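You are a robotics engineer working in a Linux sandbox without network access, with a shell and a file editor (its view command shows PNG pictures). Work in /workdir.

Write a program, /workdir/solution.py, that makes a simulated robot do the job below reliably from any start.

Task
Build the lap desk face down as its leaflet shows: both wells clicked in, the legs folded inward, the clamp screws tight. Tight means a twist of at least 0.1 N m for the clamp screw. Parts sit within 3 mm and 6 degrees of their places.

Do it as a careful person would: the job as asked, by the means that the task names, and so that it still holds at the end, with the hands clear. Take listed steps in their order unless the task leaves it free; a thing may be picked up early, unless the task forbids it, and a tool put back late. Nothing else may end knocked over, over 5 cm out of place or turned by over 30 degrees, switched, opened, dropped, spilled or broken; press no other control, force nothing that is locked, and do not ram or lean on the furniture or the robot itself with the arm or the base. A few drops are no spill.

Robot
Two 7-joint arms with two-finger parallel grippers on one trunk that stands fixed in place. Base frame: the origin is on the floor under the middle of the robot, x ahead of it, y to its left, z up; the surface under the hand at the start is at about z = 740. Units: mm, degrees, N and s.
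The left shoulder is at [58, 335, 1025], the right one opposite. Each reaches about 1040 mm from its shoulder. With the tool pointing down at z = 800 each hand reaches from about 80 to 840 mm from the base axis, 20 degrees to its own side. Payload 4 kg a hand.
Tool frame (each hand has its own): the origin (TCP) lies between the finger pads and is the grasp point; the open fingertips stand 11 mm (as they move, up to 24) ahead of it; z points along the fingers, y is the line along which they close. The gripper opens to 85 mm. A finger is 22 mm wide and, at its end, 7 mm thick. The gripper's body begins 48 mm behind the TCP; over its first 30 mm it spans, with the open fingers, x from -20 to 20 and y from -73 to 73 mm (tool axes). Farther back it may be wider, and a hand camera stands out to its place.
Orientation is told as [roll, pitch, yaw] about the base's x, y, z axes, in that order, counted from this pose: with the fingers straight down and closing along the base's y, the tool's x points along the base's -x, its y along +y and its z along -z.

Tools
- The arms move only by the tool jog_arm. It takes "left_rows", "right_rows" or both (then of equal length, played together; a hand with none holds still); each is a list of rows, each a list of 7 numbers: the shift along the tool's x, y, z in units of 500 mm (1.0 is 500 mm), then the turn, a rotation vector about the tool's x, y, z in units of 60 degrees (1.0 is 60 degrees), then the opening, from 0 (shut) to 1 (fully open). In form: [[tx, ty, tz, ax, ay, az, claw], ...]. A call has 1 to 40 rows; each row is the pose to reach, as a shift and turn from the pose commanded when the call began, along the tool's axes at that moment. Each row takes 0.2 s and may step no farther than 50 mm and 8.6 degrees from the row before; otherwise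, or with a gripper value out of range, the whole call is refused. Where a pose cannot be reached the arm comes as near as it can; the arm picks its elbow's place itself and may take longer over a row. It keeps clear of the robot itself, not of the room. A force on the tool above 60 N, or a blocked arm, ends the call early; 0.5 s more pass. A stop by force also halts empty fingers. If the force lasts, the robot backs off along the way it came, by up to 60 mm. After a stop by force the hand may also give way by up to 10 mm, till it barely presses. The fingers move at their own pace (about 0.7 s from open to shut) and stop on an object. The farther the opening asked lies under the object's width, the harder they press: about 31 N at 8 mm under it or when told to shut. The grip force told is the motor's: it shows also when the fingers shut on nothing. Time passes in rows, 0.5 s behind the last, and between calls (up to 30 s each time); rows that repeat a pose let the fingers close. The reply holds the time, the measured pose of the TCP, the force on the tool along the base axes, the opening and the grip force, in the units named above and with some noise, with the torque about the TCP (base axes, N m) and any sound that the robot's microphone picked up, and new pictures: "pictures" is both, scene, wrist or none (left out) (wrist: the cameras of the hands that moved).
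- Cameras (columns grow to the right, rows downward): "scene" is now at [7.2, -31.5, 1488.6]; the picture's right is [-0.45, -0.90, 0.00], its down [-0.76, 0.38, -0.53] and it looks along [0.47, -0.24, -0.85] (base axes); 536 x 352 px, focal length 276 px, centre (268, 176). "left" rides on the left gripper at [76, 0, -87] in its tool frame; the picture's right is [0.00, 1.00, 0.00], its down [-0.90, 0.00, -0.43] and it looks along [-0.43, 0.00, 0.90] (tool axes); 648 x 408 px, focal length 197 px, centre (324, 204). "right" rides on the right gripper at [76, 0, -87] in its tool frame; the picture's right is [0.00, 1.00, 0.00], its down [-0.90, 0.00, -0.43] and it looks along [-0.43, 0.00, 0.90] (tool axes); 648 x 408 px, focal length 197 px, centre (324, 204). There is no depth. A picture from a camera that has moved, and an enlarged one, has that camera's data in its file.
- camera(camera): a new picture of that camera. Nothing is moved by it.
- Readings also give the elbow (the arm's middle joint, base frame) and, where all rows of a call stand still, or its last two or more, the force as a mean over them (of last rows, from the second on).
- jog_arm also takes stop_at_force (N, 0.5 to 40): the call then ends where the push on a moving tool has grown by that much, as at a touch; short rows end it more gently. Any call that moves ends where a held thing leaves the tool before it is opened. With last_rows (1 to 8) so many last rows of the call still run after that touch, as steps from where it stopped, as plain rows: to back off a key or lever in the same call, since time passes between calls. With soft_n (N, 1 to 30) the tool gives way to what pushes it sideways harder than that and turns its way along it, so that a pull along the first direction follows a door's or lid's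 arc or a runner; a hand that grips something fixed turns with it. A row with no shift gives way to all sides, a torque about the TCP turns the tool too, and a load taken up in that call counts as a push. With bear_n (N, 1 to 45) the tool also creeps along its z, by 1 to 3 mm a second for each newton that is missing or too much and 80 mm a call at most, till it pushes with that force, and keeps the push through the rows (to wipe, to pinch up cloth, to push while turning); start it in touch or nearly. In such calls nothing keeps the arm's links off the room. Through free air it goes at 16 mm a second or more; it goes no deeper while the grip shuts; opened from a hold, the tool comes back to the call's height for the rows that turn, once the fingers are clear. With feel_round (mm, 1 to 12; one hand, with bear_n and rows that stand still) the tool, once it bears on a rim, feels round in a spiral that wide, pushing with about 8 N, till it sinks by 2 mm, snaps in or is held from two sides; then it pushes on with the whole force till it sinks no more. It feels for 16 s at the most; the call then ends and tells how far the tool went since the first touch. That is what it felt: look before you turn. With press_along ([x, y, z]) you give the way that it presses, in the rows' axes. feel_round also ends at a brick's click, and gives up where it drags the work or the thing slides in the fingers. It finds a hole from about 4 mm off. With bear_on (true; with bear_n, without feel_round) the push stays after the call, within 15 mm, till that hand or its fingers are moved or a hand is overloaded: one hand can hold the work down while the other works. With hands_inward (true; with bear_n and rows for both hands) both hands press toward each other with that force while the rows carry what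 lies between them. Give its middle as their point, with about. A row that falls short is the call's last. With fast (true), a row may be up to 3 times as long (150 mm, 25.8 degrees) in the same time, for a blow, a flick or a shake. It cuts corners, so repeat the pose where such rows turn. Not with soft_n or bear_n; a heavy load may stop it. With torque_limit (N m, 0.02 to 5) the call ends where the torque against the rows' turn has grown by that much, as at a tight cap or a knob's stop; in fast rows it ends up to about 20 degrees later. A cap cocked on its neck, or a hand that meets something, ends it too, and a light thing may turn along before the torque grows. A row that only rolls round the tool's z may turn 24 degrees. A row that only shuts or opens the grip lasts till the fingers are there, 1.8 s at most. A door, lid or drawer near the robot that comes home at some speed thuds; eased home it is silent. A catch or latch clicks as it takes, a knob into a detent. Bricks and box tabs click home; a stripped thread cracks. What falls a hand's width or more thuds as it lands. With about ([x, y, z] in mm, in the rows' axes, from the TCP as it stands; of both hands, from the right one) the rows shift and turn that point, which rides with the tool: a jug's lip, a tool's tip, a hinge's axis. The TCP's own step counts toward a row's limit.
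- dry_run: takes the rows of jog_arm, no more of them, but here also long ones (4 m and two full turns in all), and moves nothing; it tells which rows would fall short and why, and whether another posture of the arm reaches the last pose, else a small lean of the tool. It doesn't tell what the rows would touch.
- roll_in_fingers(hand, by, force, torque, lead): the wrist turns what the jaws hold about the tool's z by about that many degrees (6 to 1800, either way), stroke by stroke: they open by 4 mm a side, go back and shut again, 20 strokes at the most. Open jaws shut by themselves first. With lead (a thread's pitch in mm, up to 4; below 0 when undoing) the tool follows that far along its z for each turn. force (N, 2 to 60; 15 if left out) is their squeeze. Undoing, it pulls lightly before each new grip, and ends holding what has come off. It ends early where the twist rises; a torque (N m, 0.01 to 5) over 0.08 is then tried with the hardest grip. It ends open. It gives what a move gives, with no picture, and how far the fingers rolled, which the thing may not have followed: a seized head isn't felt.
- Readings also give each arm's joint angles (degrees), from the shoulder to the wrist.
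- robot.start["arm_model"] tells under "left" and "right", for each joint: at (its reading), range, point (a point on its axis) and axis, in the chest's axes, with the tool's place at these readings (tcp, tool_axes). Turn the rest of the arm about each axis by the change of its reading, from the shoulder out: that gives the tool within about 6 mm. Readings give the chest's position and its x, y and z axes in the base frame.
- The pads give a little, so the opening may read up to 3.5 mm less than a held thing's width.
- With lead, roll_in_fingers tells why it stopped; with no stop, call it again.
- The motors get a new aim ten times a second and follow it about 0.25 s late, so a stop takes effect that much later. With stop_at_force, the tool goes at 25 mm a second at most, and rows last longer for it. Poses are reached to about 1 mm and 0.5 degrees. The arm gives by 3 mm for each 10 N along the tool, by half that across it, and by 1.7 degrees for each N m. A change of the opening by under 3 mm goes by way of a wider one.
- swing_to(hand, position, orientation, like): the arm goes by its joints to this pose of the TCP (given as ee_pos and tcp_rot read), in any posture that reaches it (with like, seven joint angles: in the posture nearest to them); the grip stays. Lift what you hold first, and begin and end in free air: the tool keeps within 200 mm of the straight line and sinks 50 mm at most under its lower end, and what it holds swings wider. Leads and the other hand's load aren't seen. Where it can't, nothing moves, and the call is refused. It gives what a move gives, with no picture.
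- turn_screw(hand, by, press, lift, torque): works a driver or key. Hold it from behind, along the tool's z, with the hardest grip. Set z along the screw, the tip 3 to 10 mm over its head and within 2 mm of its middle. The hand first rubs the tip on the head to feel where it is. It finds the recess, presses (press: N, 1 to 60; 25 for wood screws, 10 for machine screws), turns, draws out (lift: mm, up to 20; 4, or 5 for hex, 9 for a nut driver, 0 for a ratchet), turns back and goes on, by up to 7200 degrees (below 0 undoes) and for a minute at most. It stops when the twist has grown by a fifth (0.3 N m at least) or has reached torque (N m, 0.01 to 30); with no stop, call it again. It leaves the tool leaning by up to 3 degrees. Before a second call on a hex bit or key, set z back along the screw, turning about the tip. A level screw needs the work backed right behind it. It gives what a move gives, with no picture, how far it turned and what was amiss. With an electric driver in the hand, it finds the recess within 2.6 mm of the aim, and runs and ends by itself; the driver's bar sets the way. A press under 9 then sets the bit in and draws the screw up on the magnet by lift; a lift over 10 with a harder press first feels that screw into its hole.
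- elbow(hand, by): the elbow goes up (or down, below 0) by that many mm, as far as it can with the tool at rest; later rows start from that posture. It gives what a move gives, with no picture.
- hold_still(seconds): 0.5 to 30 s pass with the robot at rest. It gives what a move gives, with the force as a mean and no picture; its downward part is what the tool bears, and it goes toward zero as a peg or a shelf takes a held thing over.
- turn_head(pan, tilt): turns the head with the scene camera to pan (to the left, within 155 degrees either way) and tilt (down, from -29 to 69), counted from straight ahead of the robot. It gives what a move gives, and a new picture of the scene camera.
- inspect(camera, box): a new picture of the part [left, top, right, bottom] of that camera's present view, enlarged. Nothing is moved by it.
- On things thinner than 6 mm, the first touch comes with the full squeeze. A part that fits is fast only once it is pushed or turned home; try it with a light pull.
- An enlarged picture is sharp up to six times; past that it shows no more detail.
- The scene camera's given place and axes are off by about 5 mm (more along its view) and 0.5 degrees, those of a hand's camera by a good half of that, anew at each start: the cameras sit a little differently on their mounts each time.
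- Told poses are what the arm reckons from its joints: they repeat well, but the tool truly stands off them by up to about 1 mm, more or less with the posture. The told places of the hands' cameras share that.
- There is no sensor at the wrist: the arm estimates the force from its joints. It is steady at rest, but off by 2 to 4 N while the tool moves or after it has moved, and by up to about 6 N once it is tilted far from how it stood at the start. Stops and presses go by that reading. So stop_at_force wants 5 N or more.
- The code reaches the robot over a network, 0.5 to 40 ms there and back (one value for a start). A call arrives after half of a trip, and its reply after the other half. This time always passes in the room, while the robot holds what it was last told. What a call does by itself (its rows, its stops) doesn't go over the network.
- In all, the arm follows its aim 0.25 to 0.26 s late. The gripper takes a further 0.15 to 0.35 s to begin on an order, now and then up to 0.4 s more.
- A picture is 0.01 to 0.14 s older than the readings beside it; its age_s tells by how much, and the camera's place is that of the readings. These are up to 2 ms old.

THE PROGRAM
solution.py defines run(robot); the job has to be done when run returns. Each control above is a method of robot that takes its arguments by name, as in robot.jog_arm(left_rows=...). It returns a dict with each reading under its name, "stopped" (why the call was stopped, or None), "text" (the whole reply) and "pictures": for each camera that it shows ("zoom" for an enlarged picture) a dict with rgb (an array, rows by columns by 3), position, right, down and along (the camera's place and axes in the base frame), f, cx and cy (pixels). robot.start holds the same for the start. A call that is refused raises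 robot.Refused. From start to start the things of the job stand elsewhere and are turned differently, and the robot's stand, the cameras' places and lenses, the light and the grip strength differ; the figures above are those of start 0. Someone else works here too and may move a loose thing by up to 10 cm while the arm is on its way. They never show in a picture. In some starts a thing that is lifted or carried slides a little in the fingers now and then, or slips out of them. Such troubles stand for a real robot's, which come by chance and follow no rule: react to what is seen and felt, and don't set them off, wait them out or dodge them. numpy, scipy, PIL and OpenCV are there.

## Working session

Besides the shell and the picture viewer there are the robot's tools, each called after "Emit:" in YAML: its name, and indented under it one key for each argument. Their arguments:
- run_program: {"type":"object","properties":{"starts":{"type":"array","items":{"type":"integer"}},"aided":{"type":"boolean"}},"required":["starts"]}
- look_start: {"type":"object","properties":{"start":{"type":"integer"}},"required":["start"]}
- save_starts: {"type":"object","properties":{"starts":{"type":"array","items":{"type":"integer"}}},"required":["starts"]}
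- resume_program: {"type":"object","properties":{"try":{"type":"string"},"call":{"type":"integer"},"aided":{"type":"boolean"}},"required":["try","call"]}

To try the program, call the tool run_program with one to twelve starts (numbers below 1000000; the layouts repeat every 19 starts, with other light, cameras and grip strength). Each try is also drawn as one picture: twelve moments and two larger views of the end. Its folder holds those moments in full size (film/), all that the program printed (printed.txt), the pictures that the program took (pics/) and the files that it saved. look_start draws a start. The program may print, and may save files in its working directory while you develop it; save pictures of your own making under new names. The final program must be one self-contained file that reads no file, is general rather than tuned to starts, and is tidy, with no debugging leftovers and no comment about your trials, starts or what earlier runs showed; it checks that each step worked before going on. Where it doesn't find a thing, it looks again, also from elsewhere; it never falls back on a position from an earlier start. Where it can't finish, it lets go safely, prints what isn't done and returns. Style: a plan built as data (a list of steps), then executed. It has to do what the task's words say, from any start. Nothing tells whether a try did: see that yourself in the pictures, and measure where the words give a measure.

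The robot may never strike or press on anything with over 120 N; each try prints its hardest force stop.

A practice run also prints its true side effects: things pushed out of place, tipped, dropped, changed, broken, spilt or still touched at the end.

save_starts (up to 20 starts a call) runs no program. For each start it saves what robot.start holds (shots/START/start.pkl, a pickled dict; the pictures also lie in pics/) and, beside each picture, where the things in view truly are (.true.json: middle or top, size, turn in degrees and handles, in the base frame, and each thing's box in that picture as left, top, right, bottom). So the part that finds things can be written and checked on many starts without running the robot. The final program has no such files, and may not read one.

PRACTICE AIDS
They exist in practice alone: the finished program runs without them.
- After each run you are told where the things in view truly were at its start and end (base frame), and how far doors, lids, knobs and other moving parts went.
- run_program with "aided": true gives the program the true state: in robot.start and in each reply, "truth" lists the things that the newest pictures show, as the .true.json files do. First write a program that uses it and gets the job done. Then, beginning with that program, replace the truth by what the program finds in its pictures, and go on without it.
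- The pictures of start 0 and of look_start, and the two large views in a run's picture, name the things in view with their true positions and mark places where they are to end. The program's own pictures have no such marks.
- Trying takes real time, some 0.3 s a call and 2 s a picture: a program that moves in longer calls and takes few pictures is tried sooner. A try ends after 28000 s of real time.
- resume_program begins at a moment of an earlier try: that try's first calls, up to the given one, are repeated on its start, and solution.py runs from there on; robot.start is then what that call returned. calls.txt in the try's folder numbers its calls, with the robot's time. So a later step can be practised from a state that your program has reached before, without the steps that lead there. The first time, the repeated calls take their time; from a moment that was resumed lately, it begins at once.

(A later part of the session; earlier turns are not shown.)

```bash
cd /workdir && cat src/c_vision.py
```

```text
# --------------------------------------------------------------------------------- vision

def camera_pose(picture):
    T = pose(*picture["position"])
    axes = np.transpose([picture["right"], picture["down"], picture["along"]])
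    T[:3, :3] = Rotation.from_matrix(axes).as_matrix()
    return T


def project(picture, camera, points):
    q = apply(inv(camera), points)
    centre = np.array([picture["cx"], picture["cy"]]) - 0.5
    return centre + picture["f"] * q[..., :2] / np.maximum(q[..., 2:], 1)


class View:
    """Pictures redrawn as seen straight down from their camera's place, `scale` px to a mm."""

    def __init__(self, pictures, camera, low, high, level, scale):
        self.camera, self.eye = camera, camera[:3, 3]
        self.low, self.level, self.scale = np.asarray(low, float), level, scale
        columns, rows = ((high - self.low) * scale).astype(int)
        plane = self.point(np.dstack(np.meshgrid(np.arange(columns), np.arange(rows))), level)
        self.rgb = np.zeros((rows, columns, 3), np.float32)
        weight = np.zeros((rows, columns), np.float32)
        for picture in pictures:
            uv = project(picture, camera, plane).astype(np.float32)
            size = np.array(picture["rgb"].shape[1::-1], np.float32)
            inset = np.minimum(uv, size - 1 - uv).min(axis=2).clip(1e-3, 30)
            self.rgb += inset[..., None] * cv2.remap(
                np.float32(picture["rgb"]), uv, None, cv2.INTER_CUBIC,
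                borderMode=cv2.BORDER_REPLICATE).clip(0, 255)
            weight += inset
        self.rgb /= weight[..., None]
        self.seen = np.uint8(weight > 2)

    def px(self, points):
        spread = (self.eye[2] - self.level) / np.maximum(self.eye[2] - points[..., 2:], 5)
        return (self.eye[:2] + (points[..., :2] - self.eye[:2]) * spread - self.low) * self.scale

    def point(self, uv, z):
        ray = np.asarray(uv) / self.scale + self.low - self.eye[:2]
        xy = self.eye[:2] + ray * (self.eye[2] - z) / (self.eye[2] - self.level)
        return np.concatenate([xy, np.full_like(xy[..., :1], z)], axis=-1)

    def cover(self, solids, T, margin=0.0):
        """The pixels that solids at pose T take up."""
        mask = np.zeros_like(self.seen)
        for solid in solids:
            fill(mask, self.px(apply(T, solid)))
        return cv2.dilate(mask, disc(margin * self.scale)) > 0

    def hide(self, solids, T, margin):
        self.seen[self.cover(solids, T, margin)] = 0

    @cached_property
    def tones(self):
        """From 0 to 1, how far each pixel has a certain look, with the table as the norm."""
        seen = self.seen > 0
        red, green, blue = np.moveaxis(np.log(cv2.GaussianBlur(self.rgb, (0, 0), 1) + 8), 2, 0)
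        warm, cool = (c - green - np.median((c - green)[seen]) for c in (red, blue))
        shade = np.percentile(red[seen], 60) - red
        slope = norm(np.gradient(red + green + blue), axis=0) * self.scale / 3
        plain = np.minimum((cool - 0.15) / 0.1, (-warm - 0.03) / 0.05)
        tones = dict(dark=(shade - 0.5) / 0.4,
                     grey=np.minimum(np.maximum(plain, (shade - 0.9) / 0.2), (shade - 0.15) / 0.1),
                     white=np.minimum(plain, (0.25 - shade) / 0.1),
                     pink=(warm - 0.3) / 0.2,
                     green=np.minimum((-warm - 0.12) / 0.08, (0.26 - cool) / 0.1) * (shade < 0.35),
                     wood=(0.2 - np.hypot(warm, cool)) / 0.1,
                     busy=(slope - 1.5 * np.median(slope[seen]) - 0.005) / 0.03)
        return {name: np.float32(tone.clip(0, 1)) for name, tone in tones.items()}

    @cached_property
    def edges(self):
        """Each pixel's edge as a complex number: its strength, and twice its direction."""
        down, right = np.gradient(np.log(cv2.GaussianBlur(self.rgb, (0, 0), 1) + 20), axis=(0, 1))
        doubled = ((right + 1j * down) ** 2).mean(axis=2)
        return doubled / (abs(doubled) + 1e-4) ** 0.8


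def fill(mask, uv, value=1):
    hull = cv2.convexHull(np.float32(uv.clip(-2e4, 2e4)))
    cv2.fillConvexPoly(mask, np.int32(hull * 16), float(value), shift=4)


def silhouette(view, solids, T):
    """The points on a curve, or on the joint outline of solids, and their normals in the view."""
    if isinstance(solids, np.ndarray):
        tangent = np.gradient(view.px(apply(T, solids)), axis=0)
        return solids, tangent[:, ::-1] * [1, -1] / norm(tangent, axis=1, keepdims=True)
    hulls = []
    for solid in solids:
        uv = view.px(apply(T, solid))
        order = cv2.convexHull(np.float32(uv), returnPoints=False)[:, 0]
        side = np.roll(uv[order], -1, axis=0) - uv[order]
        length = norm(side, axis=1)
        order, side, length = (a[length > 1e-2] for a in (order, side, length))
        hulls.append((solid[order], uv[order], side[:, ::-1] * [1, -1] / length[:, None], length))
    points, normals = [], []
    for corners, uv, normal, length in hulls:
        run = np.r_[0, np.cumsum(length)]
        at = np.interp(np.arange(1, run[-1], 3), run, np.arange(len(run)))
        k = at.astype(int)
        spots = corners[k] + (np.roll(corners, -1, axis=0) - corners)[k] * (at - k)[:, None]
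        outside = view.px(apply(T, spots)) + normal[k]
        free = np.ones(len(k), bool)
        for _, other, out, _ in hulls:
            if other is not uv:
                free &= (outside @ out.T - (other * out).sum(axis=1)).max(axis=1) > 0
        points.append(spots[free])
        normals.append(normal[k][free])
    return np.vstack(points), np.vstack(normals)


def sample(image, uv):
    return cv2.remap(image, np.float32(uv), None, cv2.INTER_LINEAR)


def visible_outline(view, outlines, T, open_to_view):
    """The outlines' points that can be seen, with their normals and pixels."""
    points, normals = map(np.vstack, zip(*(silhouette(view, s, T) for s in outlines)))
    uv = view.px(apply(T, points))
    beside = uv[:, None] + normals[:, None] * np.array([[-2], [2]])
    shown = sample(open_to_view, beside).min(axis=1) > 0
    return points[shown], normals[shown], uv[shown]


def slide(view, outlines, T, span, open_to_view):
    """Shifts the outlines by up to `span` to where they meet most edges: (merit, pose)."""
    points, normals, uv = visible_outline(view, outlines, T, open_to_view)
    if not len(points):
        return 0.0, T
    far = int(span * view.scale)
    edges = np.pad(view.edges * open_to_view, (far, far + 1))
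    merit = np.zeros((2 * far + 1,) * 2)
    for (u, v), normal in zip(np.round(uv).astype(int), normals):
        merit += (edges[v:v + 2 * far + 1, u:u + 2 * far + 1] / complex(*normal) ** 2).real
    _, best, _, at = cv2.minMaxLoc(merit)
    middle = apply(T, points.mean(axis=0))
    there = view.point(view.px(middle) + at - far, middle[2])
    return best / len(points), shifted(T, *(there - middle))


def find_edges(view, outlines, T, reach, open_to_view):
    """For each visible outline point: the point, its normal, the nearby edge and its clarity."""
    points, normals, uv = visible_outline(view, outlines, T, open_to_view)
    if not len(points):
        return points, normals, uv, np.zeros(0)
    steps = np.arange(-reach - 3, reach + 3.1, 0.5)
    line = uv[:, None] + normals[:, None] * steps[:, None]
    along = (normals[:, ::-1] * [1, -1])[:, None]
    profile = sum(sample(view.rgb, line + k * along) for k in (-1.5, -0.5, 0.5, 1.5)) / 4
    slope = 2 * norm(ndimage.gaussian_filter1d(profile, 1.6, axis=1, order=1), axis=2)
    peak = (slope >= np.roll(slope, 1, 1)) & (slope >= np.roll(slope, -1, 1))
    peak &= (abs(steps) <= reach) & (sample(open_to_view, line) > 0)
    merit = peak * np.sqrt(slope) * np.exp(-(steps / reach) ** 2)
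    row, k = np.arange(len(uv)), merit.argmax(axis=1)
    a, b, c = (slope[row, k + d] for d in (-1, 0, 1))
    offset = steps[k] + 0.25 * (a - c) / np.minimum(a - 2 * b + c, -1e-6) * peak[row, k]
    clarity = ((b - 2) / (2 + 0.06 * profile[row, k].mean(axis=1))).clip(0, 1) * peak[row, k]
    return points, normals, uv + normals * offset[:, None], clarity


def unhidden(view, hidden):
    mask = view.seen.copy()
    for thing in hidden:
        mask[view.cover(thing.kind.solids, thing.T, 1.2)] = 0
    return mask


def fit(views, masks, outlines, place, spread, reaches=(7, 5, 4, 3, 2.5, 2)):
    """Lays the outlines at place(x, view) onto the views' edges.

    `spread` is how far each number of x is expected to be from 0. Gives x and the share of
    the outline that was found.
    """
    spread = np.asarray(spread, float)
    free = np.flatnonzero(spread)
    x = np.zeros(len(spread))

    def misses(x):
        return np.concatenate([((v.px(apply(place(x, v), points)) - uv) * normals).sum(axis=1)
                               for v, (points, normals, uv, _) in zip(views, edges)])

    for reach in reaches:
        edges = [find_edges(v, outlines, place(x, v), reach, m) for v, m in zip(views, masks)]
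        clarity = np.concatenate([e[3] for e in edges])
        if clarity.sum() < 6:
            return x, 0.0
        miss = misses(x)
        J = np.transpose([(misses(x + 0.01 * np.eye(len(x))[i]) - miss) / 0.01 for i in free])
        step = np.zeros(len(free))
        for _ in range(6):
            weight = clarity / (reach ** 2 + 9 * (miss + J @ step) ** 2)
            step = -np.linalg.solve((J.T * weight) @ J + np.diag(spread[free] ** -2),
                                    (J.T * weight) @ miss + x[free] / spread[free] ** 2)
        x[free] += step
    return x, float(np.mean(clarity * (abs(misses(x)) < 1.2)))


def refine(views, kind, guesses, span, spread, frame=None, hidden=()):
    """A part's pose within `span` of one of the guesses, and the share of it that was found.

    `spread` holds x, y, z, yaw, pitch, roll along the given frame's axes, else the base's.
    """
    masks = [unhidden(view, hidden) for view in views]
    _, T = max((slide(views[0], kind.outlines, T, span, masks[0]) for T in guesses), key=first)
    pivot = np.eye(4) if frame is None else frame.copy()
    pivot[:3, 3] = kind.middle(T)
    local = inv(pivot) @ T
    x, score = fit(views, masks, kind.outlines, lambda x, _: pivot @ pose(*x) @ local, spread)
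    return pivot @ pose(*x) @ local, score


def calibrate(views, board, board_spread, hidden):
    """The board's pose, the camera's offset from its told place, and the share found."""
    def place(x, view):
        return view.camera @ inv(view.camera @ pose(*x[:6])) @ board @ pose(*x[6:])

    def misses(x):
        return np.r_[np.ravel([apply(place(x, view) - T, BOARD.points[::6])
                               for view, T in zip(views, apparent)]), x / spread]

    spread = np.array((4, 4, 5, 0.4, 0.4, 0.4) + board_spread)
    apparent = []
    for view in views:
        guesses = [board @ pose(z=z * (view.eye[2] - TABLE), yaw=yaw)
                   for z in (-0.02, -0.01, 0, 0.01, 0.02) for yaw in (-1, 0, 1)]
        apparent.append(refine([view], BOARD, guesses, 35, (5, 5, 8, 2, 0.4, 0.4),
                               hidden=hidden)[0])
    rough = optimize.least_squares(misses, np.zeros(len(spread))).x
    x, score = fit(views, [unhidden(view, hidden) for view in views], BOARD.outlines,
                   lambda x, view: place(rough + x, view), spread, (3, 2, 1.5))
    return board @ pose(*(rough + x)[6:]), pose(*(rough + x)[:6]), score
```

```bash
cd /workdir && cat src/d_arm.py src/e_survey.py
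```

```text
# ----------------------------------------------------------------------------------- arms

def fingertips(gap):
    """How far the fingertips stand ahead of the TCP."""
    return np.interp(gap, (0, 11, 24, 40, 50, 68, 85), (23.7, 24.2, 23.6, 22.2, 20.4, 16.4, 10.7))


def fingers(gap):
    """The fingers and their linkage, as solids in the tool frame."""
    tip, face = fingertips(gap), gap / 2
    pad = [(11.2, face, face + 7.5, z) for z in (tip, tip - 38)]
    back = [(7.5, face + 7, face + 14.5, tip - 9), (13.5, face + 7, face + 26, tip - 38)]
    link = [(15, face + 1, face + 28, tip - 36), (20, face + 1, face + 30, tip - 42),
            (20, 3, 75, -78)]
    return [np.array([(sx * x, side * y, z) for x, inner, outer, z in sections
                      for sx in (1, -1) for y in (inner, outer)])
            for sections in (pad, back, link) for side in (1, -1)] + [prism(38, 38, 30, -68, -80)]


@cache
def hand_points(gap):
    """Points on the outside of the hand and wrist, in the tool frame."""
    tip, face = fingertips(gap), gap / 2
    ridges = [(11, face, tip), (11, face + 4, tip), (11, face + 7.5, tip),
              (8, face + 15, tip - 8), (14, face + 26, tip - 36), (20, 73, -50)]
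    return np.vstack([[(x * half, side * y, z) for half, y, z in ridges
                       for x in np.linspace(-1, 1, 5) for side in (1, -1)],
                      prism(28, 28, 0, -72, -130, x=85), lathe((47, -75), (47, -300))[::5]])


def enlarge(robot, camera, picture, low, high):
    """A new picture of the pixels from low to high of a camera's whole picture."""
    full = np.array(picture["rgb"].shape[1::-1])
    size = full * np.clip(((high - low) / full).max(), 1 / 6, 1)
    corner = np.clip((low + high - size) / 2, 0, full - size)
    box = np.r_[corner, corner + size].astype(int).tolist()
    return robot.inspect(camera=camera, box=box)["pictures"]["zoom"]


@dataclass
class Load:
    """A part in the fingers."""
    kind: Kind
    T: np.ndarray       # its pose in the tool frame
    width: float


class Arm:
    """One arm with its gripper and its camera."""

    def __init__(self, robot, name):
        self.robot, self.name, self.side = robot, name, 1 if name == "left" else -1
        model = robot.start["arm_model"][name]
        chain = np.array([*model["point"][1:6:2], model["tcp"]])
        self.upper, self.fore, self.hand = norm(np.diff(chain, axis=0), axis=1)
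        self.shoulder = chain[0] + robot.start["chest position"]
        self.signs = np.array([-self.side, 1, self.side, 1, self.side, 1, self.side])
        self.home = pose(480, 365 * self.side, TABLE + 440, yaw=-90) @ DOWN
        self.load, self.calibrated, self.camera_offset = None, False, np.eye(4)
        self.read(robot.start)
        self.opening = min(self.gap, 85)
        self.lens = robot.camera(camera=name)["pictures"][name]
        self.mount = inv(self.T) @ camera_pose(self.lens)

    def read(self, reply, aim=None):
        """Takes in a reply's readings and notices when the load is gone.

        Rows count from the pose last commanded, so that is kept as long as the arm follows it.
        """
        self.reply = reply
        self.T = pose(*self.reading("ee_pos"), *self.reading("tcp_rot")[::-1]) @ DOWN
        self.gap = self.reading("finger_gap")
        self.stopped = reply.get("stopped") or ""
        follows = aim is not None and not self.stopped and max(apart(aim, self.T)) < 2.5
        self.aim = aim if follows else self.T
        if self.load and ("left the tool" in self.stopped or self.gap < self.load.width - 3):
            lost, self.load = self.load, None
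            raise Trouble(f"the {lost.kind.name} slipped out of the fingers")

    def reading(self, name):
        return self.reply[f"{self.name}_{name}"]

    def posture(self, T):
        """The joint angles that reach T with the elbow on top, or None where there are none."""
        wrist = apply(T, (0, 0, -self.hand)) - self.shoulder
        bend = (wrist @ wrist - self.upper ** 2 - self.fore ** 2) / (2 * self.upper * self.fore)
        if abs(bend) >= 1:
            return None
        pan, elbow = np.arctan2(wrist[1], wrist[0]), np.arccos(bend)
        lift = np.arccos(wrist[2] / norm(wrist)) - np.arctan2(self.fore * np.sin(elbow),
                                                              self.upper + self.fore * bend)
        W = pose(yaw=np.degrees(pan), pitch=np.degrees(lift + elbow)).T @ T
        return np.degrees([pan, lift, 0, elbow, np.arctan2(W[1, 2], W[0, 2]),
                           np.arccos(W[2, 2].clip(-1, 1)), np.arctan2(-W[2, 1], W[2, 0])])

    def strain(self, T):
        """How awkward a pose is: 0 when it is easy, infinite when it is out of reach."""
        q = self.posture(T)
        if q is None or not 16 < q[3] < 143 or q[5] > 113 or abs(q[6]) > 163:
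            return np.inf
        return max(0, 36 - q[3], q[3] - 138, abs(q[6]) - 150) / 5

    def jog(self, offsets, **options):
        """Plays poses that are given in the present tool frame."""
        rows = [[*(T[:3, 3] / 500), *(turn_between(np.eye(4), T) / 60), self.opening / 85]
                for T in offsets]
        reply = self.robot.jog_arm(**{f"{self.name}_rows": np.array(rows).tolist()}, **options)
        self.read(reply, None if "bear_n" in options else self.aim @ offsets[-1])

    def line(self, goal, step, rest=0, **options):
        """Goes straight toward a pose, `step` mm a row, and stays for `rest` more rows."""
        shift, turn = apply(inv(self.aim), goal[:3, 3]), turn_between(self.aim, goal)
        count = int(np.clip(max(norm(shift) / step, norm(turn) / 7) + 1, 1, 40 - rest))
        offsets = []
        for share in np.r_[np.arange(1, count + 1) / count, [1] * rest]:
            offsets.append(pose(*shift * share))
            offsets[-1][:3, :3] = Rotation.from_rotvec(turn * share, degrees=True).as_matrix()
        self.jog(offsets, **options)

    def expect(self, goal):
        distance, angle = apart(self.T, goal)
        if self.stopped or distance > 12 or angle > 5:
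            raise Trouble(f"the {self.name} hand did not get there: {self.stopped or 'too far'}")

    def move(self, goal):
        """Goes straight to a pose through free air."""
        self.line(goal, 25, rest=2)
        self.expect(goal)

    def feel(self, goal, step, force=7):
        """Goes toward a pose; tells whether it touched something on the way."""
        self.line(goal, step, stop_at_force=force)
        return bool(self.stopped)

    def swing(self, goal):
        angles = Rotation.from_matrix((goal @ DOWN)[:3, :3]).as_euler("xyz", degrees=True)
        self.read(self.robot.swing_to(hand=self.name, position=goal[:3, 3].tolist(),
                                      orientation=angles.tolist(),
                                      like=(self.signs * self.posture(goal)).tolist()), goal)
        self.expect(goal)

    def roll(self, angle, step=23, **options):
        """Turns the hand about its own axis; above 0 is the way that tightens."""
        turns = np.linspace(0, angle, int(abs(angle) / step) + 2)[1:]
        self.jog([pose(yaw=turn) for turn in turns], **options)

    def open_to(self, gap):
        if abs(gap - self.opening) > 0.5:
            self.opening = gap
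            self.jog([np.eye(4)] * 2)

    def view(self, picture, points, margin, scale=None):
        """The surroundings of some points in a picture of this hand, without its fingers."""
        camera = camera_pose(picture) @ self.camera_offset
        eye, middle = camera[:3, 3], points.mean(axis=0)
        flat = (eye + (points - eye) * (middle[2] - eye[2]) / (points[:, 2:] - eye[2]))[:, :2]
        view = View([picture], camera, flat.min(axis=0) - margin, flat.max(axis=0) + margin,
                    middle[2], scale or 0.9 * picture["f"] / norm(middle - eye))
        view.hide(fingers(self.gap), self.T, 0.8 if self.calibrated else 12)
        return view

    def look_around(self, spot, radius, scale):
        picture = self.robot.camera(camera=self.name)["pictures"][self.name]
        return self.view(picture, np.array([spot]), radius, scale)

    def look_at(self, points, margin):
        """An enlarged view of some points."""
        around = (points[:, None] + prism(margin, margin, margin, 0)[::3]).reshape(-1, 3)
        uv = project(self.lens, self.T @ self.mount @ self.camera_offset, around)
        picture = enlarge(self.robot, self.name, self.lens, uv.min(axis=0), uv.max(axis=0))
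        return self.view(picture, points, margin)


# --------------------------------------------------------------------------------- survey

def photograph(robot, camera, whole):
    """Enlarged pictures that together show the work area."""
    area = prism(*np.ptp(WORK_AREA, axis=0) / 2, 0, TABLE) + [*WORK_AREA.mean(axis=0), 0]
    uv = project(whole, camera_pose(whole), area).clip(0, whole["rgb"].shape[1::-1])
    low, high = uv.min(axis=0), uv.max(axis=0)
    size = (high - low) / [2.75, 1.88]
    corners = [low + (high - low - size) * [i, j] for i in (0, 0.5, 1) for j in (0, 1)]
    return [enlarge(robot, camera, whole, corner, corner + size) for corner in corners]


def overview(pictures, offset):
    view = View(pictures, camera_pose(pictures[0]) @ offset, *WORK_AREA, TABLE + 5, 1.2)
    view.tones
    return view


def scan(view, kind, rest, count):
    """Rough poses at which a part that lies as in `rest` matches its tone best."""
    shrink = 1.0 if kind.radius < 30 else 0.5
    scale = view.scale * shrink
    tone = cv2.resize(view.tones[kind.tone] * view.seen, None, fx=shrink, fy=shrink,
                      interpolation=cv2.INTER_AREA)
    middle = np.r_[WORK_AREA.mean(axis=0), TABLE + kind.middle(rest)[2]]
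    half = int((kind.radius + kind.height + 10) * scale)
    upright = abs(rest[2, 2]) > 0.99
    turn = min(kind.period, 180) if upright else 360
    poses, matches = [], []
    for yaw in np.arange(0, max(turn, 1), min(20, 280 / kind.radius)):
        poses.append(pose(*middle, yaw=yaw) @ shifted(rest, *-kind.middle(rest)))
        body = np.zeros((2 * half + 1,) * 2, np.uint8)
        for solid in kind.solids:
            fill(body, (view.px(apply(poses[-1], solid)) - view.px(middle)) * shrink + half)
        matches.append(cv2.filter2D(tone, -1, stencil(body, kind, scale),
                                    borderType=cv2.BORDER_CONSTANT))
    best, which = np.max(matches, axis=0), np.argmax(matches, axis=0)
    for _ in range(count):
        _, match, _, at = cv2.minMaxLoc(best)
        if match < 0.2:
            return
        there = view.point((np.array(at) + 0.5) / shrink - 0.5, middle[2])
        yield shifted(poses[which[at[::-1]]], *(there - middle))
        cv2.circle(best, at, int(max(14, kind.radius) * scale), -1, -1)


def stencil(body, kind, scale):
    """Weights that compare a body's pixels with a ring round it."""
    gap = 3 if kind.tone == "busy" else 1
    ring = cv2.dilate(body, disc((gap + 6) * scale)) - cv2.dilate(body, disc(gap * scale))
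    return np.float32(body / max(body.sum(), 1) - ring / max(ring.sum(), 1))


def examine(view, kind, T, rise=0.0):
    """How surely a resting part is near pose T, from 0 to 1, and its pose."""
    T, score = refine([view], kind, [T], 5, (3, 3, rise, 8, 0, 0))
    if kind.period == 360:
        sign, tone = (RUBBER_FEET, "dark") if kind is LEG else (BOARD_HOLES[:1], "wood")
        T = max(T, T @ pose(yaw=180), key=lambda T: view.tones[tone][view.cover(sign, T)].sum())
    body = np.uint8(view.cover(kind.solids, T))
    weights = np.minimum(stencil(body, kind, view.scale), view.seen)
    return float((weights * view.tones[kind.tone]).sum()) * score, T


def find_board(view):
    found = [examine(view, BOARD, T, 10) for T in scan(view, BOARD, np.eye(4), 1)]
    if not found or found[0][0] < 0.08:
        raise Trouble("the board is not to be seen")
    T = found[0][1]
    return pose(*view.point(view.px(T[:3, 3]), TABLE), yaw=heading(T))


def blobs(mask, radius):
    """The outlines of a mask's patches that are wider than a disc, the largest first."""
    mask = cv2.morphologyEx(np.uint8(mask), cv2.MORPH_OPEN, disc(radius))
    outlines = cv2.findContours(mask, cv2.RETR_EXTERNAL, cv2.CHAIN_APPROX_SIMPLE)[0]
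    return sorted(outlines, key=cv2.contourArea, reverse=True)


class Survey:
    """What an overview shows: the table's bounds, the loose parts, and what else stands there."""

    def __init__(self, view, board, fitted, doubted):
        self.view, self.board, self.doubted = view, board, doubted
        rough = (view.tones["wood"] < 0.5) | (view.tones["busy"] > 0.5)
        u, v, _, _ = cv2.boundingRect(blobs(~rough & (view.seen > 0), 4)[0])
        self.front, self.wall, _ = view.point((u, v - 3), TABLE)
        view.seen[:, :u] = view.seen[:v] = 0
        paper = np.zeros_like(view.seen)
        broad = cv2.morphologyEx(view.seen * (view.tones["wood"] < 0.5), cv2.MORPH_OPEN,
                                 np.ones((141, 1)))
        for outline in blobs(broad | (view.tones["white"] * view.seen > 0.5), 3):
            if cv2.contourArea(outline) > 1500 and outline[..., 0].max() > paper.shape[1] * 0.9:
                fill(paper, outline[:, 0])
        paper[:, -1] = 1
        paper = np.maximum.accumulate(cv2.dilate(paper, np.ones((41, 7))), axis=1)
        self.back = view.point((paper.any(axis=0).argmax(), 0), TABLE)[0]
        view.seen[paper > 0] = 0
        face = view.cover(BOARD.solids, board)
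        whole = view.cover([prism(170, 110, 20, 0, 12)], board, 4)
        view.seen[whole & ~ndimage.binary_erosion(face, iterations=4)] = 0
        for solids in BOARD.marks:
            view.hide(solids, board, 3)
        for thing in fitted:
            view.hide(thing.kind.solids, thing.T, 3)
        self.loose = []
        for kind in PARTS:
            self.find(kind, kind.count - sum(thing.kind is kind for thing in fitted))
        clutter = np.zeros_like(paper)
        for outline in blobs(rough & (cv2.erode(view.seen, disc(4)) > 0) & ~whole, 1):
            if cv2.contourArea(outline) > 250 and min(cv2.minAreaRect(outline)[1]) > 14:
                cv2.fillPoly(clutter, [outline], 1)
        clutter = cv2.erode(cv2.dilate(clutter, disc(7)), disc(9))
        self.ground = np.float32(np.maximum(35 * clutter, 5 * paper + 2.5 * paper.cumsum(axis=1)))

    def find(self, kind, count):
        if not count:
            return
        found = []
        for T in scan(self.view, kind, np.eye(4), 3 * count + (20 if kind is SCREW else 1)):
            if (abs(apply(inv(self.board), kind.middle(T))[:2]) < (170, 110)).all():
                middle = kind.middle(T)
                T = shifted(T, *self.view.point(self.view.px(middle), middle[2] + 12) - middle)
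            sureness, T = examine(self.view, kind, T)
            doubts = sum(thing.kind is kind and apart(T, thing.T)[0] < 6 for thing in self.doubted)
            found.append((sureness * 0.6 ** doubts, T))
        taken = []
        self.dbg = getattr(self, 'dbg', {}); self.dbg[kind] = found
        for sureness, T in sorted(found, key=first, reverse=True):
            if sureness > 0.1 and all(apart(T, other.T)[0] > 12 for other in taken):
                taken.append(Thing(kind, T, sureness))
        for thing in taken[:count]:
            self.view.hide(kind.solids, thing.T, 3)
            self.loose.append(thing)
```

```bash
cd /workdir && cat src/f_plan.py src/h_run.py src/z_debug.py
```

```text
# ------------------------------------------------------------------------- choosing grasps

HOVER = 46.0


@dataclass
class Grip:
    """A place for the fingertips on a part; they close along its y axis."""
    spot: np.ndarray
    width: float
    slack: float = 2.5      # how much lower a corner of a leaning finger may come
    cost: float = 0.0


GRIPS = {
    PEN_WELL: [Grip(pose(z=14), 46, 2)],
    CRAYON_WELL: [Grip(pose(y=y, z=13, yaw=90), 22, 1.5, abs(y) / 5) for y in (0, -20, 20)],
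    LEG: [Grip(pose(-60, y, 1.7, yaw=90), 10, 0.3, abs(y) / 5) for y in (0, -20, 20)]
    + [Grip(pose(-15, y, 1.7), 10, 0.3, 10) for y in (-82, 82)],
    CLAMP: [Grip(pose(z=3.8, yaw=90), 40), Grip(pose(z=3.8), 20, cost=3)],
    SCREW: [Grip(pose(z=14.5), 10.6, 3.5)],
}


@dataclass
class Grasp:
    T: np.ndarray       # the tool's pose in the part's frame
    width: float
    opening: float
    cost: float


def grasps(thing):
    """The ways to take hold of a loose part."""
    for grip, turn, lean, play in itertools.product(
            GRIPS[thing.kind], range(0, 360, 180 if thing.kind.period else 15),
            (0, -12, 12, -24, 24, -36, 36), (14, 7)):
        lift = max(0, 11 * np.sin(np.radians(abs(lean))) - grip.slack)
        T = grip.spot @ pose(z=lift, yaw=turn, pitch=lean) @ DOWN @ pose(z=-fingertips(grip.width))
        yield Grasp(T, grip.width, grip.width + play, grip.cost + abs(lean) / 3 + 14 / play)


class Terrain:
    """How high things stand on the table, for keeping the hands clear of them."""
    MARGINS = (1, 30), (4, 6), (10, 2)      # distance kept, and the cost of coming nearer

    def __init__(self, survey, board, things):
        self.survey, self.scale = survey, survey.view.scale
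        bodies = [apply(board, solid) for solids in BOARD.outlines for solid in solids]
        bodies += [apply(board, prism(170, 110, 20, 12))]
        bodies += [apply(thing.T, solid) for thing in things for solid in thing.kind.solids]
        height = np.zeros_like(survey.ground)
        for body in sorted(bodies, key=lambda body: body[:, 2].max()):
            fill(height, (body[:, :2] - WORK_AREA[0]) * self.scale, body[:, 2].max() - TABLE)
        height = TABLE + np.maximum(height, survey.ground)
        self.maps = [cv2.dilate(height, disc(margin * self.scale)) for margin, _ in self.MARGINS]

    def cost(self, points):
        """How badly these points are crowded."""
        limit = np.subtract(self.maps[0].shape[::-1], 1)
        u, v = ((points[:, :2] - WORK_AREA[0]) * self.scale).astype(int).clip(0, limit).T
        under = [points[:, 2] < height[v, u] for height in self.maps]
        off_wall = points[:, 1].min() - self.survey.wall
        if off_wall < 8 or (points[under[-1], 2] > TABLE + 45).any():
            return np.inf
        return (sum(hit.any() * cost for hit, (_, cost) in zip(under, self.MARGINS))
                + under[0].sum() + max(0, 30 - off_wall) / 3)


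def effort(arm, terrain, T, opening):
    """The cost of bringing a hand down to pose T."""
    strain = max(arm.strain(T), arm.strain(shifted(T, z=HOVER)))
    return strain if strain == np.inf else strain + terrain.cost(apply(T, hand_points(opening)))


def best_goal(arm, terrain, load, goals):
    """Of some poses for a part in the fingers, the easiest: (cost, pose)."""
    tool = inv(load.T)
    return min(((effort(arm, terrain, goal @ tool, load.width + 8), goal) for goal in goals),
               key=first, default=(np.inf, None))


# ----------------------------------------------------------------------------------- plan

@dataclass
class Step:
    text: str
    action: callable
    seat: Seat


def plan(board):
    """The leaflet's steps; within each, from the robot's left to its right."""
    corners = sorted(CORNERS, key=lambda c: -apply(board, (140 * c[0], 52 * c[1], 0))[1])
    wells = [Seat("pen well", PEN_WELL, pose(77.4, 0, 3.2), 9, 25, True),
             Seat("crayon well", CRAYON_WELL, pose(-78, 0, 2.8), 9, 25, True)]
    legs = [Seat(f"leg {n}", LEG, pose(80 * end, 0, 12, yaw=90 + 90 * end), 18, 10)
            for n, (end, _) in enumerate(corners[::2], 1)]
    clamps = [Seat(f"clamp {n}", CLAMP, pose(140 * end, 52 * side, 22), 8, 10)
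              for n, (end, side) in enumerate(corners, 1)]
    screws = [Seat(f"screw {n}", SCREW, pose(152.6 * end, 52 * side, 20.8), 10, 8)
              for n, (end, side) in enumerate(corners, 1)]
    steps = [Step(f"fit {seat.name}", Builder.fit, seat) for seat in wells + legs + clamps]
    for seat in screws:
        steps += [Step(f"put in {seat.name}", Builder.fit, seat),
                  Step(f"tighten {seat.name}", Builder.tighten, seat)]
    return steps


def run(robot):
    builder = Builder(robot)
    steps, failures, lost = None, 0, True
    while steps != [] and failures < 4:
        try:
            if lost:
                builder.look_over_table()
                steps, lost = steps or plan(builder.board), False
            steps[0].action(builder, steps[0].seat)
            steps, failures = steps[1:], 0
        except (Trouble, robot.Refused) as trouble:
            print(f"{steps[0].text if steps else 'looking'}: {trouble}")
            failures, lost = failures + 1, True
    builder.leave()
    if steps != []:
        print("Not done:", ", ".join(step.text for step in steps) if steps else "all of it")


# ================================================================= development logging only
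import pickle, time, traceback, warnings
warnings.simplefilter('ignore')
np.set_printoptions(precision=2, suppress=True, linewidth=200)
_D = dict(log=open('log.txt', 'w'), n=0, t=0, truth={}, k=0, calls=0, B=None)
_NAMES = {'desk board': BOARD, 'pen well': PEN_WELL, 'crayon well': CRAYON_WELL, 'folding leg': LEG, 'leg clamp': CLAMP, 'clamp screw': SCREW}
def note(*a):
    print(f"{_D['t']:6.1f} #{_D['calls']}", *a, file=_D['log'], flush=True)
def _six(T):
    return np.r_[T[:3, 3], Rotation.from_matrix(T[:3, :3]).as_euler('xyz', degrees=True)[::-1]]
def _near(kind, p):
    c = [t for t in _D['truth'] if _NAMES.get(t['name']) is (SCREW if kind is SCREW_HEAD else kind)]
    if not c: return ''
    t = min(c, key=lambda t: norm(np.subtract(t['centre'], p)))
    return f"TRUE {[int(x) for x in t['centre']]} y{t['yaw']:.0f} t{t['tilt']}"
class _Robot:
    def __init__(s, r): s.r, s.start, s.Refused = r, r.start, r.Refused
    def __getattr__(s, name):
        def f(**k):
            try: r = getattr(s.r, name)(**k)
            except s.Refused as e:
                note(name, 'REFUSED', e); raise
            _D['calls'] += 1; _D['t'] = r.get('t', _D['t'])
            if r.get('truth') and r.get('pictures'): _D['truth'] = r['truth']
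            h = k.get('hand') or ('left' if 'left_rows' in k else 'right' if 'right_rows' in k else None)
            if h:
                rows = k.get(h + '_rows'); g = lambda x: r[f'{h}_{x}']
                known = ('t:', 'left_', 'right_', 'chest', 'head pan', 'right joints allow', 'left joints allow', 'stops so')
                note('  ', h[0], name[:5], '' if rows is None else f"{len(rows)}x{np.round(np.array(rows[-1]) * ([500] * 3 + [60] * 3 + [85]), 1).tolist()}",
                     {a: b for a, b in k.items() if np.isscalar(b) and a != 'hand'} or '', f"p{g('ee_pos')} r{g('tcp_rot')} F{g('wrist_force')} T{g('torque')[2]} g{g('finger_gap')}/{g('finger_force')} q3,7={g('joint angles')[2]},{g('joint angles')[6]} ey{g('elbow')[1]:.0f}",
                     *[l[:160] for l in r['text'].split('\n') if not l.startswith(known)])
            return r
        return f
def _draw(v, items, size=420):
    im = np.uint8((v.rgb / 255) ** .7 * 255); im[v.seen == 0] = im[v.seen == 0] * .7 + np.array([0, 0, 60])
    k = size / max(im.shape)
    im = cv2.resize(im, None, fx=k, fy=k, interpolation=cv2.INTER_CUBIC if k > 1 else cv2.INTER_AREA)
    for kind, T in items:
        for s in kind.outlines:
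            for u in np.round((v.px(apply(T, silhouette(v, s, T)[0])) + .5) * k - .5).astype(int):
                if 0 <= u[0] < im.shape[1] and 0 <= u[1] < im.shape[0]: im[u[1], u[0]] = (0, 255, 255) if kind is CRAYON_WELL else (255, 0, 0)
    return im
_refine = refine
def refine(views, kind, guesses, span, spread, frame=None, hidden=()):
    T, s = _refine(views, kind, guesses, span, spread, frame, hidden)
    if views[0].eye[2] < 1100:
        _D['n'] += 1
        note(f"SEE {_D['n']:03d} {_D.get('fn')} {kind.name} s{s:.2f} mid{kind.middle(T)} ypr{_six(T)[3:]} d{kind.middle(T) - kind.middle(guesses[0])}", _near(kind, kind.middle(T)))
        im = _draw(views[0], [(kind, T)]); cv2.putText(im, f"{_D['n']} {_D.get('fn')} {s:.2f}", (3, 12), 0, .45, (255, 255, 0))
        cv2.imwrite(f"see{_D['n']:03d}.png", im[..., ::-1])
        if kind is not BOARD or s < .7:
            pickle.dump(dict(fn=_D.get('fn'), views=[dict(rgb=cv2.imencode('.png', np.uint8(v.rgb + .5))[1], seen=cv2.imencode('.png', v.seen)[1], camera=v.camera, eye=v.eye, low=v.low, level=v.level, scale=v.scale) for v in views],
                         kind=kind.name, guesses=guesses, span=span, spread=spread, frame=frame, hidden=[(t.kind.name, t.T) for t in hidden], T=T, s=s, truth=_D['truth'], tool=_D['B'].arm.T, gap=_D['B'].arm.gap), open(f"see{_D['n']:03d}.pkl", 'wb'))
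    return T, s
_photograph = photograph
def photograph(*a):
    _D['pics'] = _photograph(*a); return _D['pics']
def _wrap(name):
    f = getattr(Builder, name)
    def g(self, *a, **k):
        _D['B'] = self; old = _D.get('fn'); _D['fn'] = name
        if not name.startswith('see'): note('==', name, *[getattr(x, 'name', '') for x in a])
        try: r = f(self, *a, **k)
        except Trouble as e:
            note('!!', name, e); raise
        finally: _D['fn'] = old
        if name == 'choose': note('   chose', r[0].name, _six(r[1].T), _six(r[1].T @ r[2].T @ DOWN), r[2].opening)
        if name == 'insert': note('   inserted', r)
        if name == 'see_load': note('   load', _six(self.arm.load.T @ DOWN))
        if name == 'calibrate_hand': note('   cal', _six(a[0].camera_offset), _six(self.board))
        if name == 'look_over_table':
            _D['k'] += 1; S = self.survey
            note('   loose', [(t.kind.name, *_six(t.T).round().astype(int).tolist()) for t in S.loose], S.wall, S.back)
            cv2.imwrite(f"survey{_D['k']}.jpg", _draw(S.view, [(t.kind, t.T) for t in S.loose], 1092).transpose(1, 0, 2)[::-1, ::-1, ::-1])
            pickle.dump(dict(pics=_D['pics'], off=self.head_offset, board=self.board, fitted=[(t.kind.name, t.T) for t in self.fitted()]), open(f"survey{_D['k']}.pkl", 'wb'))
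        return r
    setattr(Builder, name, g)
for _n in [n for n in vars(Builder) if not n.startswith('_') and n not in ('fitted', 'terrain', 'turning_place', 'rise', 'travel', 'park', 'use', 'release') and callable(getattr(Builder, n))]: _wrap(_n)
_run = run
def run(robot):
    t0 = time.time()
    try: _run(_Robot(robot))
    except Exception:
        print(traceback.format_exc()[-700:])
    print(f"sim {_D['t']:.0f} real {time.time() - t0:.0f} cpu {time.process_time():.0f}")
```

```bash
cd /workdir && cat src/g_steps.py
```

```text
# ---------------------------------------------------------------------------------- steps

@dataclass(eq=False)
class Seat:
    """Where a part belongs, in the board's frame."""
    name: str
    kind: Kind
    T: np.ndarray
    depth: float        # how far the part goes in
    push: float         # the force that takes it home
    clicks: bool = False


CLAMP_TOP = 30.6
THREAD = 6.2


class Builder:
    """Carries out the steps and keeps track of where things are."""

    def __init__(self, robot):
        self.robot = robot
        self.arms = [Arm(robot, "right"), Arm(robot, "left")]
        self.board = self.survey = self.pictures = None
        self.head_offset = np.eye(4)
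        self.filled, self.blocked, self.doubted = [], [], []

    def fitted(self):
        return [Thing(seat.kind, self.board @ seat.T) for seat in self.filled]

    def terrain(self, without=None):
        loose = [thing for thing in self.survey.loose if thing is not without]
        return Terrain(self.survey, self.board, self.fitted() + loose)

    # moving about

    def turning_place(self, arm, T):
        """The upright pose nearest to T at which the hand and its load can turn freely."""
        wall, back = (self.survey.wall, self.survey.back) if self.survey else (-490, 660)
        room = 125
        if arm.load:
            room = max(room, norm(apply(arm.load.T, arm.load.kind.points), axis=1).max() + 12)
        spot = np.array([min(T[0, 3], back - room + 20), max(T[1, 3], wall + room)])
        out = spot - arm.shoulder[:2]
        spot = arm.shoulder[:2] + out * np.clip(norm(out), 260, 680) / norm(out)
        outward = np.degrees(np.arctan2(out[1], out[0]))
        yaw = outward + 180 + np.clip(wrap(heading(T) - outward - 180), -165, 165)
        return pose(*spot, T[2, 3], yaw=yaw) @ DOWN

    def rise(self, arm):
        """Lifts the fingers and their load above all that stands on the table."""
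        points = hand_points(round(arm.gap))
        if arm.load:
            points = np.vstack([points, apply(arm.load.T, arm.load.kind.points)])
        dip = min(80, 0.02 * arm.reading("joint angles")[2] ** 2)   # of a swing to elbow-up
        lacking = TABLE + HOVER + dip - apply(arm.T, points)[:, 2].min()
        if lacking > 2:
            arm.line(shifted(arm.aim, z=lacking), 10)

    def travel(self, arm, goal, swing=False):
        self.rise(arm)
        distance, angle = apart(arm.T, goal)
        if swing or distance > 40 or angle > 20:
            leave, arrive = self.turning_place(arm, arm.aim), self.turning_place(arm, goal)
            if max(apart(arm.T, leave)) > 3:
                arm.move(leave)
            arm.swing(arrive)
        arm.move(goal)

    def park(self, arm):
        if apart(arm.T, arm.home)[0] > 20:
            self.travel(arm, arm.home)

    def use(self, arm):
        """Makes this arm the one that works over the table."""
        if arm is not self.arm:
            self.park(self.arm)
            self.arm = arm
        if not arm.calibrated:
            self.calibrate_hand(arm)

    # looking

    def calibrate_hand(self, arm):
        """Finds where the hand's camera truly sits, from three views of the board."""
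        x, y = self.board[:2, 3]
        outward = np.degrees(np.arctan2(y - arm.shoulder[1], x - arm.shoulder[0]))
        stations = [pose(x, y, TABLE + 140, yaw=outward - turn) @ DOWN for turn in (70, 180, 290)]
        views = []
        for T in stations:
            self.travel(arm, T)
            arm.open_to(85)
            views.append(arm.look_around((x, y, TABLE + 12), 230, 1.0))
        board, offset, score = calibrate(views, self.board, (20, 20, 0.01, 3, 0.1, 0.1),
                                         self.fitted())
        if score < 0.6:
            raise Trouble(f"the {arm.name} camera does not make out the board")
        self.board, arm.camera_offset, arm.calibrated = board, offset, True

    def look_over_table(self):
        """Finds the board and the loose parts with the head camera."""
        for arm in sorted(self.arms, key=lambda arm: arm is not self.arm):
            self.park(arm)
        whole = self.robot.turn_head(pan=0, tilt=58)["pictures"]["scene"]
        pictures = photograph(self.robot, "scene", whole)
        view = overview(pictures, self.head_offset)
        self.board = find_board(view)
        if not self.survey:
            self.use(self.arm)
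            _, self.head_offset, _ = calibrate([view], self.board, (0.3, 0.3, 0.01, 0.1), [])
            view = overview(pictures, self.head_offset)
        held = [Thing(arm.load.kind, arm.T @ arm.load.T) for arm in self.arms if arm.load]
        self.survey = Survey(view, self.board, self.fitted() + held, self.doubted)

    def see_board(self, spot, others=(), close=()):
        """Measures the board anew round a spot; `close` are enlarged views to count in."""
        arm = self.arm
        eye = (arm.T @ arm.mount)[:3, 3]
        view = arm.look_around((*(eye[:2] + spot[:2]) / 2, TABLE + 12), 140, 1.4)
        level = pose(*self.board[:2, 3], TABLE, yaw=heading(self.board))
        guesses = [level @ pose(yaw=yaw) for yaw in (-2, 0, 2)]
        T, score = refine([view, *close], BOARD, guesses, 15, (4, 4, 0.6, 2, 0.1, 0.1),
                          hidden=self.fitted() + list(others))
        if score < 0.45:
            raise Trouble("the board is not where it was")
        self.board = T

    def see_loose(self, thing):
        """Measures a loose part from close by."""
        kind = thing.kind
        view = self.arm.look_at(apply(thing.T, kind.points), 16)
        middle = kind.middle(thing.T)
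        turns = np.array([0, -1, 1, -2, 2]) * 100 / kind.radius if kind.period else [0]
        guesses = [pose(*middle, yaw=turn) @ shifted(thing.T, *-middle) for turn in turns]
        T, score = refine([view], kind, guesses, 11, (3, 3, 0.3, 4 * bool(kind.period), 0, 0))
        if score < 0.4:
            self.doubted.append(thing)
            raise Trouble(f"the {kind.name} is not where it was")
        thing.T = T

    def see_load(self, view):
        """Measures how the part sits in the fingers."""
        arm, load = self.arm, self.arm.load
        pads = arm.T @ pose(z=fingertips(load.width) - 3)
        slides = [pose(pitch=pitch) for pitch in (0, -4, 4, -9, 9)]
        if load.kind is LEG:
            slides += [pose(roll=roll) for roll in range(-12, 13, 2)]
        guesses = [pads @ slide @ inv(pads) @ arm.T @ load.T for slide in slides]
        T, score = refine([view], load.kind, guesses[:1], 2, (1, 0.5, 0.4, 1, 1, 0.4), arm.T)
        U, rival = refine([view], load.kind, guesses, 6, (3, 0.5, 3, 1, 8, 2), arm.T)
        if rival > score + 0.1:
            T, score = U, rival
        if score < 0.3:
            raise Trouble(f"the {load.kind.name} sits badly in the fingers")
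        load.T = inv(arm.T) @ T

    # taking and fitting parts

    def choose(self, seat):
        """The arm, the loose part and the grasp that serve a seat best."""
        goals, on_board = seat.kind.alike(self.board @ seat.T), self.terrain()
        options = []
        for thing in self.survey.loose:
            if thing.kind is not seat.kind:
                continue
            terrain = self.terrain(without=thing)
            in_the_seat = apart(thing.T, goals[0])[0] < seat.kind.radius + 10
            for grasp, arm in itertools.product(grasps(thing), self.arms):
                T = thing.T @ grasp.T
                cost = grasp.cost + effort(arm, terrain, T, grasp.opening) - T[1, 3] / 40
                if cost < np.inf:
                    cost += 2 * (arm is not self.arm) + 3 * (not arm.calibrated)
                    cost += 100 * (max(0, 0.4 - thing.sureness) - in_the_seat)
                    cost += 25 * sum(apart(T, B)[0] < 12 and abs(T[:3, 1] @ B[:3, 1]) > 0.85
                                     for B in self.blocked)
                    options.append((cost + abs(arm.posture(T)[6]) / 200, arm, thing, grasp))
        best = np.inf, None
        for cost, arm, thing, grasp in sorted(options, key=first):
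            if cost < best[0]:
                load = Load(seat.kind, inv(grasp.T), grasp.width)
                cost += min(28, best_goal(arm, on_board, load, goals)[0])
                best = min(best, (cost, (arm, thing, grasp)), key=first)
        if best[1] is None:
            raise Trouble(f"no {seat.kind.name} is in sight and within reach")
        return best[1]

    def pick(self, arm, thing, grasp):
        self.use(arm)
        self.travel(arm, shifted(thing.T @ grasp.T, z=HOVER))
        arm.open_to(max(grasp.opening, 24))
        self.see_loose(thing)
        arm.open_to(grasp.opening)
        goal = thing.T @ grasp.T
        arm.line(shifted(goal, z=HOVER - 10), 10)
        touched = arm.feel(goal, 4)
        if touched and arm.T[2, 3] > goal[2, 3] + 1.5:
            self.blocked.append(goal)
            raise Trouble(f"something is in the way of the {thing.kind.name}")
        arm.open_to(0)
        if abs(arm.gap - grasp.width) > 2.5:
            arm.open_to(grasp.opening)
            raise Trouble(f"the fingers did not get the {thing.kind.name}")
        self.survey.loose.remove(thing)
        arm.load = Load(thing.kind, inv(arm.T) @ thing.T, grasp.width)
        arm.load.T[1, 3] = inv(grasp.T)[1, 3]
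        arm.line(shifted(goal, z=HOVER + 12 * (thing.kind is LEG)), 10)

    def release(self):
        load, self.arm.load = self.arm.load, None
        self.arm.open_to(load.width + 8)

    def set_down(self):
        """Puts the part in the fingers on a free spot that both arms reach."""
        arm, load, terrain = self.arm, self.arm.load, self.terrain()
        room = lathe(*((r, 1) for r in np.arange(4, load.kind.radius + 30, 6)))
        spots = [pose(x, y, TABLE) for x in np.arange(self.survey.front + 60, 680, 25)
                 for y in range(-400, 260, 25)]
        spots.sort(key=lambda T: terrain.cost(apply(T, room)) + norm(T[:2, 3] - (430, 0)) / 20)
        for spot in spots:
            goals = [spot @ pose(yaw=yaw) for yaw in range(0, 360, 30)]
            cost, goal = best_goal(arm, terrain, load, goals)
            if cost < 20:
                break
        else:
            raise Trouble(f"there is no free spot for the {load.kind.name}")
        self.travel(arm, shifted(goal @ inv(load.T), z=HOVER + 10))
        if not arm.feel(shifted(goal @ inv(load.T), z=4), 5):
            arm.feel(shifted(goal @ inv(load.T), z=-4), 1, 5)
        self.release()
        self.survey.loose.append(Thing(load.kind, goal))
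        self.rise(arm)

    def insert(self, seat, goal):
        """Lowers the part in the fingers into its seat; tells whether it went home."""
        arm, load = self.arm, self.arm.load
        local = inv(self.board) @ goal
        self.travel(arm, shifted(goal @ inv(load.T), z=HOVER))
        points = apply(arm.T @ load.T, load.kind.points)
        self.see_load(arm.look_at(points, 10))
        self.see_board(goal[:3, 3], [Thing(load.kind, arm.T @ load.T)])
        home = self.board @ local @ inv(load.T)
        arm.line(shifted(home, z=seat.depth + 4), 8)
        arm.feel(shifted(home, z=-4), 1.5)
        heard = arm.reply["text"]
        press = dict(bear_n=seat.push, press_along=(-arm.T[2, :3]).tolist())
        if "snap" not in heard and (seat.clicks or arm.T[2, 3] > home[2, 3] + 1.5):
            arm.jog([np.eye(4)] * 8, **press)
            heard += arm.reply["text"]
        if "snap" not in heard and arm.T[2, 3] > home[2, 3] + 3 and load.kind is not LEG:
            arm.jog([np.eye(4)] * 8, feel_round=2, **press)
            heard += arm.reply["text"]
        return "snap" in heard or arm.T[2, 3] < home[2, 3] + 3

    def check_seat(self, seat):
        """Tells by eye whether a part sits in its seat; one that lies beside it counts as loose."""
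        arm, kind = self.arm, SCREW_HEAD if seat.kind is SCREW else seat.kind
        goal = self.board @ seat.T
        self.see_board(goal[:3, 3], [Thing(seat.kind, goal)])
        goal = self.board @ seat.T
        view = arm.look_at(apply(goal, kind.points), 12)
        T, score = refine([view], kind, [goal], 8, (1, 1, 0.5, 2 * bool(kind.period), 1, 1))
        if score < 0.3:
            raise Trouble(f"{seat.name} is not to be seen in its place")
        if norm(kind.middle(T) - kind.middle(goal)) < 1.8 and apart(T, goal)[1] < 4:
            return True
        self.survey.loose.append(Thing(seat.kind, T))
        return False

    def fit(self, seat):
        """Takes a loose part to its seat, by way of a free spot if one grasp cannot do it."""
        for _ in range(4):
            if not self.arm.load:
                self.pick(*self.choose(seat))
            goals = seat.kind.alike(self.board @ seat.T)
            cost, goal = best_goal(self.arm, self.terrain(), self.arm.load, goals)
            if cost < 30 and any(self.insert(seat, self.board @ local)
                                 for local in [inv(self.board) @ goal] * 2):
                self.release()
                self.arm.line(shifted(self.arm.T, z=35), 10, rest=2)
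                if self.check_seat(seat):
                    self.filled.append(seat)
                    return
            else:
                self.set_down()
        raise Trouble(f"{seat.name} does not go in")

    # tightening

    def see_screw(self, seat, proud):
        """The screw's axis, how far its head stands over the clamp, and how its recess looks."""
        goal = self.board @ seat.T
        self.see_board(goal[:3, 3])
        seated = self.board @ seat.T @ pose(z=-THREAD)
        view = self.arm.look_at(apply(seated @ pose(z=proud), SCREW_HEAD.points), 10)
        T, score = refine([view], SCREW_HEAD, [seated @ pose(z=proud)], 4, (1, 1, 0, 0, 0, 0))
        if score < 0.25:
            raise Trouble(f"the {seat.name} is not to be seen")
        top, axis = (apply(U, (0, 0, SCREW.height)) for U in (T, seated))
        ray = top - view.eye
        on_axis = view.eye + ray * (ray[:2] @ (axis - view.eye)[:2]) / (ray[:2] @ ray[:2])
        grid = np.mgrid[-3.2:3.3:0.2, -3.2:3.3:0.2, 0:1].reshape(3, -1).T
        recess = sample(view.rgb, view.px(top + grid[norm(grid, axis=1) < 3.3])[None])
        return on_axis, on_axis[2] - axis[2], recess[0].mean(axis=1)

    def tighten(self, seat):
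        """Turns a screw home by its head, stroke by stroke, till it resists the hardest grip."""
        start = self.board @ pose(*seat.T[:2, 3], CLAMP_TOP + fingertips(19))
        options = [(arm.strain(T) + (arm is not self.arm) + abs(arm.posture(T)[6] + 60) / 200,
                    arm, T) for arm in self.arms
                   for T in (start @ pose(yaw=yaw) @ DOWN for yaw in (90, -90))
                   if arm.strain(T) < np.inf and arm.posture(T)[6] < 45]
        if not options:
            raise Trouble(f"{seat.name} is out of reach")
        _, arm, hand = min(options, key=first)
        self.use(arm)
        arm.open_to(19)
        self.travel(arm, shifted(hand, z=25), swing=True)
        axis, proud, _ = self.see_screw(seat, THREAD)
        hand[:2, 3] = axis[:2]
        if arm.feel(shifted(hand, z=4), 4) or not arm.feel(shifted(hand, z=-6), 1, 8):
            raise Trouble(f"the clamp under {seat.name} was not felt")
        hand[2, 3] = arm.T[2, 3] + 0.4
        arm.line(shifted(hand, z=12), 6)
        arm.swing(shifted(hand, z=12))
        arm.line(hand, 4, rest=2)
        before = None
        for _ in range(24):
            axis, proud, recess = self.see_screw(seat, proud)
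            same = before is not None and np.corrcoef(before, recess)[0, 1]
            note(f"proud {proud:.2f} same {same:.3f}", apply(inv(arm.T), axis))
            if same > 0.9 and proud < 1.2:
                return
            before = recess
            if norm(axis[:2] - hand[:2, 3]) > 1.3:
                hand[:2, 3] = axis[:2]
                arm.line(hand, 2)
            stroke = 135 if proud > 0.2 else 45
            for _ in range(5 if proud > 2.6 else 3 if proud > 1.6 else 1):
                arm.open_to(0)
                if abs(arm.gap - 10.6) > 1.5:
                    arm.open_to(19)
                    raise Trouble(f"the fingers did not get {seat.name}")
                arm.roll(stroke, stroke / 5.9)
                arm.open_to(19)
                arm.roll(-stroke)
        raise Trouble(f"{seat.name} does not get tight")

    def leave(self):
        """Lets go of anything that is held and takes both hands away."""
        if self.arm.load:
            self.set_down()
        self.park(self.arm)
```

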